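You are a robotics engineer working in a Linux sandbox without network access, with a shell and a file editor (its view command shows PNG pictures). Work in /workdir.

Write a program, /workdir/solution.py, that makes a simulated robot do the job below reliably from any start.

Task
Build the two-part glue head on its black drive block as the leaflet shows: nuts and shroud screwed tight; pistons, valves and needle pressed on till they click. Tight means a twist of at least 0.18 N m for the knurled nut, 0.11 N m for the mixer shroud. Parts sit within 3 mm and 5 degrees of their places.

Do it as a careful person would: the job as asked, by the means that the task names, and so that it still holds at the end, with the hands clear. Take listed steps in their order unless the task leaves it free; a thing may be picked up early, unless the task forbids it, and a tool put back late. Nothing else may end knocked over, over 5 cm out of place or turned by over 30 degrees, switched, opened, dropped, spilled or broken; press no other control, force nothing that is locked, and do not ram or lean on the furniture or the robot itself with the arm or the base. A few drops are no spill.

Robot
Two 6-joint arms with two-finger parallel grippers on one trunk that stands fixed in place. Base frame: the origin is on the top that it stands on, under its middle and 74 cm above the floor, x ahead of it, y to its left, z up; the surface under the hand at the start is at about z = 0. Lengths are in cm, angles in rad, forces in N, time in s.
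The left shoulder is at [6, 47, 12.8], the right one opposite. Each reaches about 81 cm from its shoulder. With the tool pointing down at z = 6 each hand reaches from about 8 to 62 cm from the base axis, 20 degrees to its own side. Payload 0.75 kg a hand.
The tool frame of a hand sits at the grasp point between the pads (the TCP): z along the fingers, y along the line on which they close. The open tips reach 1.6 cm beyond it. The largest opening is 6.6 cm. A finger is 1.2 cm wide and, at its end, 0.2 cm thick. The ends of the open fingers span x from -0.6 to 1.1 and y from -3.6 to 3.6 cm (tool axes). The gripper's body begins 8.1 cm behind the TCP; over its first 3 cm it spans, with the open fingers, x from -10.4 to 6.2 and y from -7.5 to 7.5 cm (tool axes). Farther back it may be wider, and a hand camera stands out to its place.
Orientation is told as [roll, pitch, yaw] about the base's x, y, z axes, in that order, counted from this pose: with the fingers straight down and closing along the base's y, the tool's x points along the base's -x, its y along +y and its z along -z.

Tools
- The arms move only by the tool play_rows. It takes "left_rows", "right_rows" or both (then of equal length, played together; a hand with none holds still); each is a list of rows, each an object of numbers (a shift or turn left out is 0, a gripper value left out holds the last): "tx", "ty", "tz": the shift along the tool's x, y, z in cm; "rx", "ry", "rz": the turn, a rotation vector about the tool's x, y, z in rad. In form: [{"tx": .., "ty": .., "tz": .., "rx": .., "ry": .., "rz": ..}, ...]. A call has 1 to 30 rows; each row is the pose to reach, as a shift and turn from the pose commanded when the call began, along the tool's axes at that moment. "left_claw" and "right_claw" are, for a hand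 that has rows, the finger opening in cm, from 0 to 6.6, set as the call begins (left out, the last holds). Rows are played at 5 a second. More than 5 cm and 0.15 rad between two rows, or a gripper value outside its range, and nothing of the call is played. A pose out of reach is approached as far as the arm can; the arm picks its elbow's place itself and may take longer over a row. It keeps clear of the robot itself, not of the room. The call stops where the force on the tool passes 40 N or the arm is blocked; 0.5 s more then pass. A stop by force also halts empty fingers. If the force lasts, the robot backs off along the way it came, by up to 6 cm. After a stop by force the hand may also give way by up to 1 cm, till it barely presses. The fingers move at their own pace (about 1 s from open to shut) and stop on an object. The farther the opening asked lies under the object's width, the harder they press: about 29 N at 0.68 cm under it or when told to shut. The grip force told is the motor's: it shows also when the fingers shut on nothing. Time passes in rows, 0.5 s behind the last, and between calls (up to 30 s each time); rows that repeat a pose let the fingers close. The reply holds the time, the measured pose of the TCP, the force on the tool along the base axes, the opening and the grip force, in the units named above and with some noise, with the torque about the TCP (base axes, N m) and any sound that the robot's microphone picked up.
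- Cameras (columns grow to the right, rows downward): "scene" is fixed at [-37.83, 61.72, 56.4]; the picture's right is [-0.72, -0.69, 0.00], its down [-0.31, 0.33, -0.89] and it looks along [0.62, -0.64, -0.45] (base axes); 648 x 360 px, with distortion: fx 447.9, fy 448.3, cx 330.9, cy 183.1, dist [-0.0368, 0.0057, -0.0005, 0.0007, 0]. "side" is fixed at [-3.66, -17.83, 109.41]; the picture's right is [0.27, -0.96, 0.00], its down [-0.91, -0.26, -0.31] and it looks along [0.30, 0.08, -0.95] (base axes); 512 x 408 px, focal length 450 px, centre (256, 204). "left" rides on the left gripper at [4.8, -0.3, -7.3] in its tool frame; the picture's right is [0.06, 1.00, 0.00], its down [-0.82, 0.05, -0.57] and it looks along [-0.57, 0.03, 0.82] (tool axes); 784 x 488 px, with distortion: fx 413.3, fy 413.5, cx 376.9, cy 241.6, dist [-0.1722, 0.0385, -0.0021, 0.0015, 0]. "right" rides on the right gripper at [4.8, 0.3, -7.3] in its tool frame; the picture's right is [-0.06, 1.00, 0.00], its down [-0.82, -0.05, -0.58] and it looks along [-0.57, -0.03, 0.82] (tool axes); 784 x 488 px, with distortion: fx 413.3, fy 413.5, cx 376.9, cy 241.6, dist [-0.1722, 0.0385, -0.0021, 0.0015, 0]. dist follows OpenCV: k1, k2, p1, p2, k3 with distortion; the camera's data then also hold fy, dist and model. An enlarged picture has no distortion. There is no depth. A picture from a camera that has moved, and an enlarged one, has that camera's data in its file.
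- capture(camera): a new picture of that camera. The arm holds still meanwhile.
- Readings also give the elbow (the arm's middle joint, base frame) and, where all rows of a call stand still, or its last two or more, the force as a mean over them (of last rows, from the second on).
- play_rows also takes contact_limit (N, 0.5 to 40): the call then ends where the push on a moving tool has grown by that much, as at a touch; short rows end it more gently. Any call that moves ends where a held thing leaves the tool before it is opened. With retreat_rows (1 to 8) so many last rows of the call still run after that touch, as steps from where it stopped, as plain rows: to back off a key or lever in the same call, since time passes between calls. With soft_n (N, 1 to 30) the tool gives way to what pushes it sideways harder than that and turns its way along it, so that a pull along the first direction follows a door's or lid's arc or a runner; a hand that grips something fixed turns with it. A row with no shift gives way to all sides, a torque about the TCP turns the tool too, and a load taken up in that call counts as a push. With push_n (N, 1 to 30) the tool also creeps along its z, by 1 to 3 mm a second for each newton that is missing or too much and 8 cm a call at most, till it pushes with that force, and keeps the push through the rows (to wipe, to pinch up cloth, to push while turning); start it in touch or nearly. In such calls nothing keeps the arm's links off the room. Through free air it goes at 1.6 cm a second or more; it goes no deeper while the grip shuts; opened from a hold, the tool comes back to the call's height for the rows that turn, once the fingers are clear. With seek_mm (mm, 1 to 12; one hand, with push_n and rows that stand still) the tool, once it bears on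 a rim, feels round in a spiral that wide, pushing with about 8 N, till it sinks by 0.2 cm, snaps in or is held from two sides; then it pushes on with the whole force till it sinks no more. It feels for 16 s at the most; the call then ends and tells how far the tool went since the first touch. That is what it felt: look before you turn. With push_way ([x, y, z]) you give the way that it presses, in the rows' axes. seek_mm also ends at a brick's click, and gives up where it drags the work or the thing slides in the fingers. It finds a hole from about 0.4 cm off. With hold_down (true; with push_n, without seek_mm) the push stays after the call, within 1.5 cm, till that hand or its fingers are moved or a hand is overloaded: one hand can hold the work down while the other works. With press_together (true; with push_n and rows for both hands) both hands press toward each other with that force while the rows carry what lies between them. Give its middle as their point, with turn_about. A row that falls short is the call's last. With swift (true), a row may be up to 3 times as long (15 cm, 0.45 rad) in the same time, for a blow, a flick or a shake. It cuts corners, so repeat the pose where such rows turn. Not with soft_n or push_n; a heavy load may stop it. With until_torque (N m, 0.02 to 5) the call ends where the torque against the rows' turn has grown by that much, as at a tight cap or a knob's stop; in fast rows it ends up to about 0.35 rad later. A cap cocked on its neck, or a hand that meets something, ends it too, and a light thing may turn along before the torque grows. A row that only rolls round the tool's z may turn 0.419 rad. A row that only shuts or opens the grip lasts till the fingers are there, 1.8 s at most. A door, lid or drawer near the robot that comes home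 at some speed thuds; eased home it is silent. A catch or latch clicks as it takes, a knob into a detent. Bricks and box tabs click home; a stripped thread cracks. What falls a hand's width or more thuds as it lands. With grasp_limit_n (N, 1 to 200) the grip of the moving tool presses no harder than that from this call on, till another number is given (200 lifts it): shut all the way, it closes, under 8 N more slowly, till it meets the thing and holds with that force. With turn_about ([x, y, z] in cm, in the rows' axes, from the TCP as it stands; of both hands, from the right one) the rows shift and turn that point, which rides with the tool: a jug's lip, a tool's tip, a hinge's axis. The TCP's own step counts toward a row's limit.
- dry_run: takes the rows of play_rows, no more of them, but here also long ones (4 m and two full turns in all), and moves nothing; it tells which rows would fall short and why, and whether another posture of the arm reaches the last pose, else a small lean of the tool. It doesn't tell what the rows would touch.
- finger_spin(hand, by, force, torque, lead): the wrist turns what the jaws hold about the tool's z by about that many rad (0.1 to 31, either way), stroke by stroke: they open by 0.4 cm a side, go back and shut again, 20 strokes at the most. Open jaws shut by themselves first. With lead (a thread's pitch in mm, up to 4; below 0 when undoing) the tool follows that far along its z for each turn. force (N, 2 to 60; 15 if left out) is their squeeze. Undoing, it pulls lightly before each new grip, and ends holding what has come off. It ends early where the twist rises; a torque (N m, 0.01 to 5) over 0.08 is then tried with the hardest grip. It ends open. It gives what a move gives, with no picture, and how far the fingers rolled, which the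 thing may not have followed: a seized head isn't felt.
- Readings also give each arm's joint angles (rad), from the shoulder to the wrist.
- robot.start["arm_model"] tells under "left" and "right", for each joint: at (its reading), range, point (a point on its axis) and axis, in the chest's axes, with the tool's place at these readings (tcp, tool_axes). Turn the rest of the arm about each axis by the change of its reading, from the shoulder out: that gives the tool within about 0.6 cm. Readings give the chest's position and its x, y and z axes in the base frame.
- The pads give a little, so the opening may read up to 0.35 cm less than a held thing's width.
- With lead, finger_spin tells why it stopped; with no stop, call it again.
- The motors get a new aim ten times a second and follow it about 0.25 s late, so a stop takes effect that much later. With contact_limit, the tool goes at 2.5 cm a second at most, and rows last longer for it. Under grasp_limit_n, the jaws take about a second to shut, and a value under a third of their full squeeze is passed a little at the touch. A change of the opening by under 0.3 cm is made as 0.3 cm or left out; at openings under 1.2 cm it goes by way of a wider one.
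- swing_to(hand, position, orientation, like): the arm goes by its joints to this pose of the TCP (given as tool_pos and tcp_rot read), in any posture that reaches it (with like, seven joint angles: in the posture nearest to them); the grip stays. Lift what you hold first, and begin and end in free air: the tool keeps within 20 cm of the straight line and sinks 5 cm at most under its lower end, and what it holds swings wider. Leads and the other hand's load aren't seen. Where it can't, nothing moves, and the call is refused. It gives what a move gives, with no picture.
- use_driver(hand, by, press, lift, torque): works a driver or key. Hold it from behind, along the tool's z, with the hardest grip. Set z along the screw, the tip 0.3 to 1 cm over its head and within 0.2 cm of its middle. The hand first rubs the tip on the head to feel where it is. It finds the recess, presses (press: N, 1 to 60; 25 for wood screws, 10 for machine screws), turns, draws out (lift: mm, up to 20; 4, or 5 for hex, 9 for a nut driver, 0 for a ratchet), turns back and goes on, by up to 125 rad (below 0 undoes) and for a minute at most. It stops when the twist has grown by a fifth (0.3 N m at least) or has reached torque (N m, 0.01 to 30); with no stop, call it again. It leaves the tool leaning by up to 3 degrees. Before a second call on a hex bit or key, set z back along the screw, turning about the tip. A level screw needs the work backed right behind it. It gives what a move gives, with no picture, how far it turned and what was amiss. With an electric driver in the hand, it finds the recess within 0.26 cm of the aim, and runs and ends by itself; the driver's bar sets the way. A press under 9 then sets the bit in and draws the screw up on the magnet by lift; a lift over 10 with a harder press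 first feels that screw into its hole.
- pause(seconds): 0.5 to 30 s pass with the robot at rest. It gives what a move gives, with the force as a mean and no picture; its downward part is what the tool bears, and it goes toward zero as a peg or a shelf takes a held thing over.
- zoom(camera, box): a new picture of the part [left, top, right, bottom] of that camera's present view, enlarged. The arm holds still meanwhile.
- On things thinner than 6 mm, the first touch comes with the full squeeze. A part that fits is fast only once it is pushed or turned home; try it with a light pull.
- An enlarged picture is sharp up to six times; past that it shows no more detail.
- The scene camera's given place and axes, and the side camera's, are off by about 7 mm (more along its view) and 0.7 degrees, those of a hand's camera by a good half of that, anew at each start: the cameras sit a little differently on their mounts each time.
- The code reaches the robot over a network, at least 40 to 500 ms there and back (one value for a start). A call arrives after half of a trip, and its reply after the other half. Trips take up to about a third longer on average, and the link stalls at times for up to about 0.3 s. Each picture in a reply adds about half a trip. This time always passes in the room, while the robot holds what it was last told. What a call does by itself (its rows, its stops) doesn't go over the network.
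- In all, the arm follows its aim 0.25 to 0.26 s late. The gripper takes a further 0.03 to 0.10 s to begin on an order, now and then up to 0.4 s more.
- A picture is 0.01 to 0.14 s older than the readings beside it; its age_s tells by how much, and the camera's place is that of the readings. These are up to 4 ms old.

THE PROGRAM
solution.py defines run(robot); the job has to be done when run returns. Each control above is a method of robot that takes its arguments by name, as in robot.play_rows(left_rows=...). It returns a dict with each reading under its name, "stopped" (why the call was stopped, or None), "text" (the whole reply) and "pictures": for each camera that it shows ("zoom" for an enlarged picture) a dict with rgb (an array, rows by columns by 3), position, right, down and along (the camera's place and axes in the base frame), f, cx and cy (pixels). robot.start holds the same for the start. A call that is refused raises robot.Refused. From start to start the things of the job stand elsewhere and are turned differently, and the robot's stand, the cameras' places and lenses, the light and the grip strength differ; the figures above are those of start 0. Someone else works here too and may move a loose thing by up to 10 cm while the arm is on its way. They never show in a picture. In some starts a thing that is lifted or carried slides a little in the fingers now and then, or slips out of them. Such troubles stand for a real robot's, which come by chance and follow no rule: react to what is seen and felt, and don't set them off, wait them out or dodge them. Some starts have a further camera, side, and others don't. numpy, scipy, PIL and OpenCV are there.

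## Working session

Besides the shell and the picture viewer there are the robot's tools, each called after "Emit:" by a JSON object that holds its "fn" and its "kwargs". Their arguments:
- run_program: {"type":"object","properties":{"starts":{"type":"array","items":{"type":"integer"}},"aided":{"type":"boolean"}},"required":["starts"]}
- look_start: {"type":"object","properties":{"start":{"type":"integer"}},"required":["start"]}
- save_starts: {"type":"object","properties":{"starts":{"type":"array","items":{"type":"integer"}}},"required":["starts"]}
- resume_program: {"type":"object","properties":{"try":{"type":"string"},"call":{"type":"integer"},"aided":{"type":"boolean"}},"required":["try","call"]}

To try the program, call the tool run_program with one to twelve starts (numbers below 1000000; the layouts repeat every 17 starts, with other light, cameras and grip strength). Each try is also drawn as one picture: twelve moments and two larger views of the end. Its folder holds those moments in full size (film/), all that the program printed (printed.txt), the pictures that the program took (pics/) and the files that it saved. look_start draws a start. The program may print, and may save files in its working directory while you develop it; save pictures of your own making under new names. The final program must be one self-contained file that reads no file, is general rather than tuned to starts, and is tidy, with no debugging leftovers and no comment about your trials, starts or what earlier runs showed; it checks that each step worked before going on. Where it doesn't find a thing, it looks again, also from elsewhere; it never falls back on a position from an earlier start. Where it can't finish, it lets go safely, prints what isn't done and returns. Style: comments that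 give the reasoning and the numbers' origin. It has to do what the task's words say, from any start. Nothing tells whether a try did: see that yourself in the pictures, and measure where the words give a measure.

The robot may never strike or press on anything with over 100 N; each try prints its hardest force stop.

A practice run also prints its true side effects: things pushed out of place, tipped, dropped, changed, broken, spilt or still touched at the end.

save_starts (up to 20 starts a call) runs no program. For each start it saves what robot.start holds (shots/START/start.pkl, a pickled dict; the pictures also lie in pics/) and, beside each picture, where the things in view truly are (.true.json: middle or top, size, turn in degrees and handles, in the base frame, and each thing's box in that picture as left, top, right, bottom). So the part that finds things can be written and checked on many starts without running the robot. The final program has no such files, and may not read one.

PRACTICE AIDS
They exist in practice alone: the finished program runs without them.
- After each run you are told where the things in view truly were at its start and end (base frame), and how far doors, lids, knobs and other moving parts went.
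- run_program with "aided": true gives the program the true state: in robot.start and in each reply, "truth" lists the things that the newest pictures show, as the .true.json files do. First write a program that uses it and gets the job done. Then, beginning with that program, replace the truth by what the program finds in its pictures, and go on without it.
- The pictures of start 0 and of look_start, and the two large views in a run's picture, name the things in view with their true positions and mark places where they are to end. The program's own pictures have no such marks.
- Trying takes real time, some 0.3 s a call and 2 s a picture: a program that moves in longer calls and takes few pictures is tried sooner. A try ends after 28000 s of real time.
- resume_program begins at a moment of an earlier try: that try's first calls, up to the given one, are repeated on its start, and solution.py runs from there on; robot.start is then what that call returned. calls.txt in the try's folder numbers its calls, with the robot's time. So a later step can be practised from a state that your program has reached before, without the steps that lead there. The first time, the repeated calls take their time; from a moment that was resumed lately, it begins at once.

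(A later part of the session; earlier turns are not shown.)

```bash
cd /workdir && wc -l src/*.py && cat src/00_head.py src/10_geometry.py src/20_arm.py
```

```text
   17 src/00_head.py
  140 src/10_geometry.py
  227 src/20_arm.py
  196 src/30_things.py
  111 src/35_room.py
  160 src/40_grasps.py
  113 src/50_view.py
   60 src/55_fit.py
  133 src/56_find.py
   40 src/58_calibrate.py
  192 src/60_cell.py
  176 src/70_handling.py
  121 src/75_screwing.py
  165 src/80_job.py
 1851 total
"""Builds the two-part glue head on its drive block.

Lengths are in cm, angles in rad, forces in N.  A pose is a 4x4 matrix.
"""
import functools

import cv2
import numpy as np
from scipy.optimize import least_squares, lsq_linear
from scipy.sparse.csgraph import dijkstra
from scipy.spatial.transform import Rotation

X, Y, Z = np.eye(3)


class Trouble(Exception):
    """A step did not work out; the caller decides whether to try again."""
# ---------------------------------------------------------------- geometry

def unit(v):
    v = np.asarray(v, float)
    return v / (np.linalg.norm(v, axis=-1, keepdims=True) + 1e-12)


def turn(vector):
    """Rotation matrix of a rotation vector."""
    return Rotation.from_rotvec(np.asarray(vector, float)).as_matrix()


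def turn_of(matrix):
    """Rotation vector of a rotation matrix or a pose."""
    return Rotation.from_matrix(matrix[..., :3, :3]).as_rotvec()


def about(axis, angle):
    """Rotation(s) about the coordinate axis 0, 1 or 2."""
    c, s = np.cos(angle), np.sin(angle)
    i, j = (axis + 1) % 3, (axis + 2) % 3
    R = np.zeros(np.shape(angle) + (3, 3))
    R[..., axis, axis] = 1
    R[..., i, i], R[..., j, j], R[..., j, i], R[..., i, j] = c, c, s, -s
    return R


def pose(position=(0, 0, 0), rotation=np.eye(3)):
    position = np.asarray(position, float)
    T = np.zeros(np.broadcast_shapes(position.shape[:-1], rotation.shape[:-2]) + (4, 4))
    T[..., :3, :3], T[..., :3, 3], T[..., 3, 3] = rotation, position, 1
    return T


def inverse(T):
    R = np.swapaxes(T[..., :3, :3], -1, -2)
    return pose(-(R @ T[..., :3, 3:])[..., 0], R)


def carry(T, points):
    """Points of the frame T, told in T's parent frame."""
    return np.asarray(points) @ np.swapaxes(T[..., :3, :3], -1, -2) + (
        T[..., None, :3, 3] if T.ndim > 2 else T[:3, 3])


def shifted(T, by):
    return pose(by) @ T


def swung(T, point, angle):
    """The pose T turned about the vertical through a point of its own."""
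    pivot = carry(T, point)
    return pose(pivot, about(2, angle)) @ shifted(T, -pivot)


def heading_of(direction):
    return np.arctan2(direction[1], direction[0])


def aligning(a, b):
    """The smallest rotation that takes the direction a to the direction b."""
    axis = np.cross(unit(a), unit(b))
    angle = np.arctan2(np.linalg.norm(axis), unit(a) @ unit(b))
    return turn(unit(axis if np.linalg.norm(axis) > 1e-9 else np.cross(a, [.6, .8, .1])) * angle)


def angle_between(a, b):
    return np.arccos(np.clip((unit(a) * unit(b)).sum(-1), -1, 1))


def scattered(points, count, taken):
    """Indices of points that each lie as far as can be from those taken before."""
    distance, chosen = np.linalg.norm(points[:, None] - taken, axis=2).min(1), []
    for _ in range(count):
        chosen.append(distance.argmax())
        distance = np.minimum(distance, np.linalg.norm(points - points[chosen[-1]], axis=1))
    return chosen


# ---------------------------------------------------------------- kinematics
# Sizes and axes are those of robot.start["arm_model"].  The left arm mirrors the right one.

TOOL_DOWN = np.diag([-1., 1, -1])
UPPER_ARM, FOREARM, HAND = np.array([6., 0, 30]), 30., 19.98
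# The waist may only turn from -1.14 to 1.34 before the arm meets its own stand.  The wrist is kept
# bent one way, off the straight posture where rows would leave its two roll joints undecided.
JOINT_LOW = np.array([-1.05, -1.2, .45, -2.4, .2, -2.95])
JOINT_HIGH = np.array([1.325, 1.15, 2.95, 2.4, 2.12, 2.95])


class Chain:
    """Closed-form kinematics of one arm, for one posture or an array of them.

    errors: how the arm differs from its model: in its six joint readings, in the lengths of upper arm
    and forearm, and by a shift and a turn of the shoulder.
    """

    def __init__(self, side, errors=np.zeros(14)):
        self.mirror = -1 if side == 'left' else 1
        self.offsets, self.upper, self.fore = errors[:6], UPPER_ARM + Z * errors[6], FOREARM + errors[7]
        self.shoulder = pose([6, -47 * self.mirror, 12.8] + errors[8:11], turn(errors[11:]))

    def links(self, q):
        """Elbow, wrist and tool pose."""
        q = np.moveaxis(q + self.offsets, -1, 0)
        R = self.shoulder[:3, :3] @ about(2, self.mirror * q[0]) @ about(1, q[1])
        elbow = self.shoulder[:3, 3] + R @ self.upper
        R = R @ about(1, q[2])
        wrist = elbow + R[..., 2] * self.fore
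        R = R @ about(2, self.mirror * q[3]) @ about(1, q[4]) @ about(2, self.mirror * q[5])
        return elbow, wrist, pose(wrist + R[..., 2] * HAND, R)

    def tool(self, q):
        return self.links(q)[2]

    def solve(self, T):
        """Joint angles for a tool pose; NaN where it is beyond the stretched arm."""
        T = inverse(self.shoulder) @ T
        upper, fore, bend = np.linalg.norm(self.upper), self.fore, np.arctan2(self.upper[0], self.upper[2])
        x, y, z = np.moveaxis(T[..., :3, 3] - T[..., :3, 2] * HAND, -1, 0)
        waist, out = np.arctan2(y, x), np.hypot(x, y)
        span = np.hypot(out, z)
        with np.errstate(invalid='ignore'):
            lift = np.arctan2(out, z) - bend - np.arccos((upper ** 2 + span ** 2 - fore ** 2) / (2 * upper * span))
            elbow = np.pi + bend - np.arccos((upper ** 2 + fore ** 2 - span ** 2) / (2 * upper * fore))
        M = np.swapaxes(about(2, waist) @ about(1, lift + elbow), -1, -2) @ T[..., :3, :3]
        return np.stack([self.mirror * waist, lift, elbow,
                         self.mirror * np.arctan2(M[..., 1, 2], M[..., 0, 2]),
                         np.arccos(np.clip(M[..., 2, 2], -1, 1)),
                         self.mirror * np.arctan2(M[..., 2, 1], -M[..., 2, 0])], -1) - self.offsets

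    def jacobian(self, q):
        """Shift of the TCP and turn of the tool, in base axes, for each joint."""
        T, moved = self.tool(q), self.tool(q + 1e-5 * np.eye(6))
        return np.c_[moved[:, :3, 3] - T[:3, 3], turn_of(moved @ inverse(T))].T / 1e-5


def joint_room(q):
    """How far a posture is from the nearest joint limit; negative outside or out of reach."""
    return np.nan_to_num(np.minimum(q - JOINT_LOW, JOINT_HIGH - q).min(-1), nan=-1.)
# ---------------------------------------------------------------- one arm

OPEN, TCP = 6.6, np.zeros(3)
TOUCH = 3.   # N: in free air the hand never seems to bear down this hard
ROW_KEYS = ('tx', 'ty', 'tz', 'rx', 'ry', 'rz')
# N m per rad by which each joint gives way, as the force readings show it.
STIFFNESS = np.array([43., 265, 227, 78, 37, 10.4])


def gap(a, b):
    """Shift and turn, in base axes, from the pose b to the pose a."""
    return np.r_[a[:3, 3] - b[:3, 3], turn_of(a @ inverse(b))]


class Arm:
    """Moves one arm to true tool poses, in spite of its sag, friction and joint offsets."""

    def __init__(self, robot, side):
        self.robot, self.side = robot, side
        self.chain = self.true = Chain(side)   # as the robot takes the arm to be, and as it is
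        self.slack = np.zeros(6)     # where each joint stands in its friction band, -1 to 1
        self.bias = np.zeros(6)      # lead of the commanded pose that the model doesn't explain
        # The camera in the tool's frame: as its pictures tell it, and as it truly sits.
        self.told_mount = self.mount = pose([4.79, .28 * self.chain.mirror, -7.31], about(2, .06 * self.chain.mirror)
                                            @ about(1, -.613) @ about(2, np.pi / 2))
        self.claw = OPEN
        self.clicked = False         # whether a part has been heard to snap home
        self.read(robot.start)
        self.aim = self.aim_for(self.q)   # the commanded pose, to which rows are relative

    def read(self, reply):
        def value(name):
            return np.array(reply[f'{self.side}_{name}'], float)
        q = np.delete(value('joint angles'), 2)   # the third reading is no joint of this arm
        told = pose(value('tool_pos'), Rotation.from_euler('xyz', value('tcp_rot')).as_matrix() @ TOOL_DOWN)
        # The angles come in steps of 1.5 mrad, the position to 0.1 mm: use both.
        weight = np.repeat([100., 1000.], 3)
        self.q = q + np.linalg.lstsq(np.r_[self.chain.jacobian(q) * weight[:, None], np.eye(6) * 1600],
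                                     np.r_[gap(told, self.chain.tool(q)) * weight, np.zeros(6)], rcond=None)[0]
        self.opening, self.force, self.torque = float(value('opening')), value('contact_force'), value('torque')
        self.reply = reply
        self.clicked |= any(sound in str(reply.get('heard')) for sound in ('snap', 'click'))

    def tool(self, q=None):
        """The true tool pose, now or at the motor angles q."""
        return self.true.tool(self.q if q is None else q)

    def solve(self, T):
        return self.true.solve(T)

    def drag(self, q):
        """Each joint's sag, and half the width of its friction band.

        Measured by moving to and fro in free air: the sag goes with the moment of the arm's weight,
        and so does the shoulder's friction.
        """
        elbow, wrist, T = self.chain.links(q + np.r_[np.zeros((1, 6)), 1e-4 * np.eye(6)])
        height = elbow[:, 2] + .3 * wrist[:, 2] + 1.2 * T[:, 2, 3]
        moment = (height[1:] - height[0]) / 1e-2
        return .021 * moment, np.array([1.6, 3 + 11 * abs(moment[1]), 6.5, 3.2, 3.6, 1.8]) / 1000

    def aim_for(self, q, slack=0.):
        """The pose to command so that the motors come to the angles q."""
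        sag, friction = self.drag(q)
        T = self.chain.tool(q + sag + slack * friction)
        return pose(T[:3, 3] + self.bias[:3], turn(self.bias[3:]) @ T[:3, :3])

    def play(self, aims, claw=None, **options):
        """Plays commanded poses as rows, 30 to a call.  Tells whether all of them were played."""
        rows, last = [], self.aim
        for aim in aims:   # rows may be 5 cm and 0.15 rad long
            step = gap(aim, last)
            count = int(max(np.linalg.norm(step[:3]) / 4.8, np.linalg.norm(step[3:]) / .145)) + 1
            rows += [pose(last[:3, 3] + step[:3] * k / count, turn(step[3:] * k / count) @ last[:3, :3])
                     for k in range(1, count + 1)]
            last = aim
        for part in np.array_split(np.array(rows), -(-len(rows) // 30)):
            steps = inverse(self.aim) @ part
            arguments = {f'{self.side}_rows': [dict(zip(ROW_KEYS, map(float, row)))
                                               for row in np.c_[steps[:, :3, 3], turn_of(steps)]]}
            if claw is not None:
                self.claw = arguments[f'{self.side}_claw'] = float(np.clip(claw, 0, OPEN))
            self.read(self.robot.play_rows(**arguments, **options))
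            self.aim, claw = part[-1], None
            if self.reply.get('stopped') or 'out of reach' in self.reply['text']:
                self.rebase()
                return False
        return True

    def rebase(self):
        """After a stop the robot commands the pose that it measures."""
        self.slack, self.bias = np.zeros(6), np.zeros(6)
        self.aim = self.chain.tool(self.q)

    def follow(self, postures, pace=3.5, claw=None, free=True, **options):
        """Moves along a joint path in rows of about `pace` cm.  Tells whether it got to the end.

        The aim leads each joint by its sag and friction.  In free air, what is then left between
        aim and reading is kept as the bias for the next move.
        """
        aims, slack, q = [], self.slack, self.q
        for goal in postures:
            fine = np.linspace(q, goal, 9)
            T = self.chain.tool(fine)
            step = inverse(T[:-1]) @ T[1:]
            count = int(8 * max(np.linalg.norm(step[:, :3, 3], axis=1).max() / pace,
                                np.linalg.norm(turn_of(step), axis=1).max() / .125,
                                np.abs(fine[1] - fine[0]).max() / .16)) + 1
            for row in np.linspace(q, goal, count + 1)[1:]:
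                slack = np.clip(slack + (goal - q) / count / .0012, -1, 1)
                aims.append(self.aim_for(row, slack))
            q = goal
        if not self.play(aims, claw, **options):
            return False
        self.slack = slack
        if free and self.bearing() < TOUCH:
            self.bias += gap(self.aim, self.aim_for(self.q, slack))
        return True

    def line(self, goal, step=1.):
        """Postures along the straight line from the present tool pose to the goal."""
        T = self.tool()
        way = gap(goal, T)
        share = np.linspace(0, 1, int(max(np.linalg.norm(way[:3]) / step, np.linalg.norm(way[3:]) / .1)) + 2)[1:, None]
        postures = self.solve(pose(T[:3, 3] + share * way[:3], turn(share * way[3:]) @ T[:3, :3]))
        if np.isnan(postures).any() or np.abs(np.diff(np.r_[[self.q], postures], axis=0)).max() > 1:
            raise Trouble('a straight move leaves the reach of the arm')
        return postures

    def slide(self, goal, pace=1.5, claw=None, **options):
        """Moves the tool straight to the goal through free air."""
        if not self.follow(self.line(goal, pace * .95), pace, claw, **options):
            raise Trouble('the hand met something')

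    def miss(self, goal, point=TCP):
        """How far a point of the tool, and its turn, are from where the goal has them."""
        return gap(goal @ pose(point), self.tool() @ pose(point))

    def nudge(self, goal, point):
        """One small correction that puts sideways accuracy first.

        Turning a big joint round means crossing its whole friction band, which spoils more than it
        mends; so those only go on the way they last went, and the others make up for them.
        """
        J = self.true.jacobian(self.q)
        J[:3] += np.cross(J[3:].T, self.tool()[:3, :3] @ point).T
        weight = np.diag([50., 50, 10, 150, 150, 150])
        one_way = np.sign(self.slack) * [0, 1, 1, 0, 1, 0]
        step = lsq_linear(np.r_[weight @ J, np.eye(6) * 60], np.r_[weight @ self.miss(goal, point), np.zeros(6)],
                          (np.where(one_way > 0, 0, -np.inf), np.where(one_way < 0, 0, np.inf))).x
        if not self.follow([self.q + step] * 2):
            raise Trouble('the hand met something')

    def creep(self, goal, within, point=TCP):
        """Comes down to the goal in ever smaller steps that each mend the last one's error, or till it touches."""
        if self.miss(goal, point)[2] < -1.1:
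            self.slide(shifted(goal, .7 * Z))
        for left in (.35, .12, .04, 0, 0, 0, 0):
            miss = self.miss(goal, point)
            log('creep', self, miss)  # DEV
            if np.hypot(*miss[:2]) < within and -miss[2] < .1 + within or self.bearing() > TOUCH:
                break
            self.nudge(shifted(goal, Z * np.clip(-miss[2] - .1, 0, left)), point)

    def arrive(self, goal, point=TCP):
        """Creeps to a goal, and starts over from just above it if that ends badly.  Tells whether it is there."""
        for attempt in range(3):
            if attempt or self.miss(goal, point)[2] > .2:
                self.slide(shifted(goal, 1.3 * Z))
            self.creep(shifted(goal, .06 * attempt * Z), .08, point)
            if self.bearing() > TOUCH:
                self.relax()
            miss = self.miss(goal, point)
            if np.hypot(*miss[:2]) < .14 + .05 * attempt and abs(miss[2]) < .22 + .05 * attempt:
                return True
        return False

    def bearing(self):
        """With how many newtons, at the least, the hand bears down on something.

        The force reading is made of the joints' torques, as if it acted at the wrist.  What the shoulder
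        gives beyond its own friction (measured while going down in free air) is good to a newton.
        """
        axis = self.chain.jacobian(self.q)[3:, 1]
        lever = np.cross(axis, self.chain.links(self.q)[1] - self.chain.shoulder[:3, 3]) / 100
        friction = .26 + 61 * abs(self.drag(self.q)[0][1])
        return (lever @ self.force + axis @ self.torque + friction) / min(lever[2], -.2)

    def pushing(self, force, q, point):
        """The pose to command so that a point of the tool, held at the posture q, exerts a force."""
        load = np.r_[force, np.cross(self.tool(q)[:3, :3] @ point, force)]
        bend = self.chain.jacobian(q).T @ load / 100 / STIFFNESS
        return self.aim_for(q + bend, np.clip(bend / .01, -1, 1))

    def ramp(self, aim, rows):
        """Commanded poses that lead evenly from the present one to another."""
        way = gap(aim, self.aim)
        return [pose(self.aim[:3, 3] + way[:3] * k / rows, turn(way[3:] * k / rows) @ self.aim[:3, :3])
                for k in range(1, rows + 1)]

    def press(self, force, goal, point, rows=3):
        """Pushes a point of the tool down with about this force, and steers it over the goal meanwhile."""
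        miss = self.miss(goal, point)
        if self.bearing() > TOUCH:   # under load the arm drifts aside, and a thin part would buckle
            self.bias[:2] += np.clip(.7 * miss[:2], -.15, .15)
        aim = self.pushing(-force * Z, self.solve(shifted(goal, -Z * miss[2])), point)
        self.play(self.ramp(aim, rows) + [aim])

    def relax(self):
        """Takes the strain out of the arm, so that it doesn't jump when the fingers open."""
        self.slack = np.zeros(6)
        self.play(self.ramp(self.aim_for(self.q), 2))

    def roll(self, angle, claw=None, wait=0, **options):
        """Turns the last joint alone, once the fingers have had `wait` rows to move.  Tells if it got there."""
        angles = np.r_[np.zeros(wait), np.linspace(0, angle, 2 + int(abs(angle) / .41))[1:]]
        arguments = {f'{self.side}_rows': [{'rz': float(value)} for value in angles]}
        if claw is not None:
            self.claw = arguments[f'{self.side}_claw'] = float(claw)
        self.read(self.robot.play_rows(**arguments, **options))
        self.aim = self.aim @ pose(rotation=about(2, angle))
        if self.reply.get('stopped'):
            self.rebase()
        return not self.reply.get('stopped')

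    def grip(self, claw, rows=1, **options):
        self.play([self.aim] * rows, claw, **options)
```

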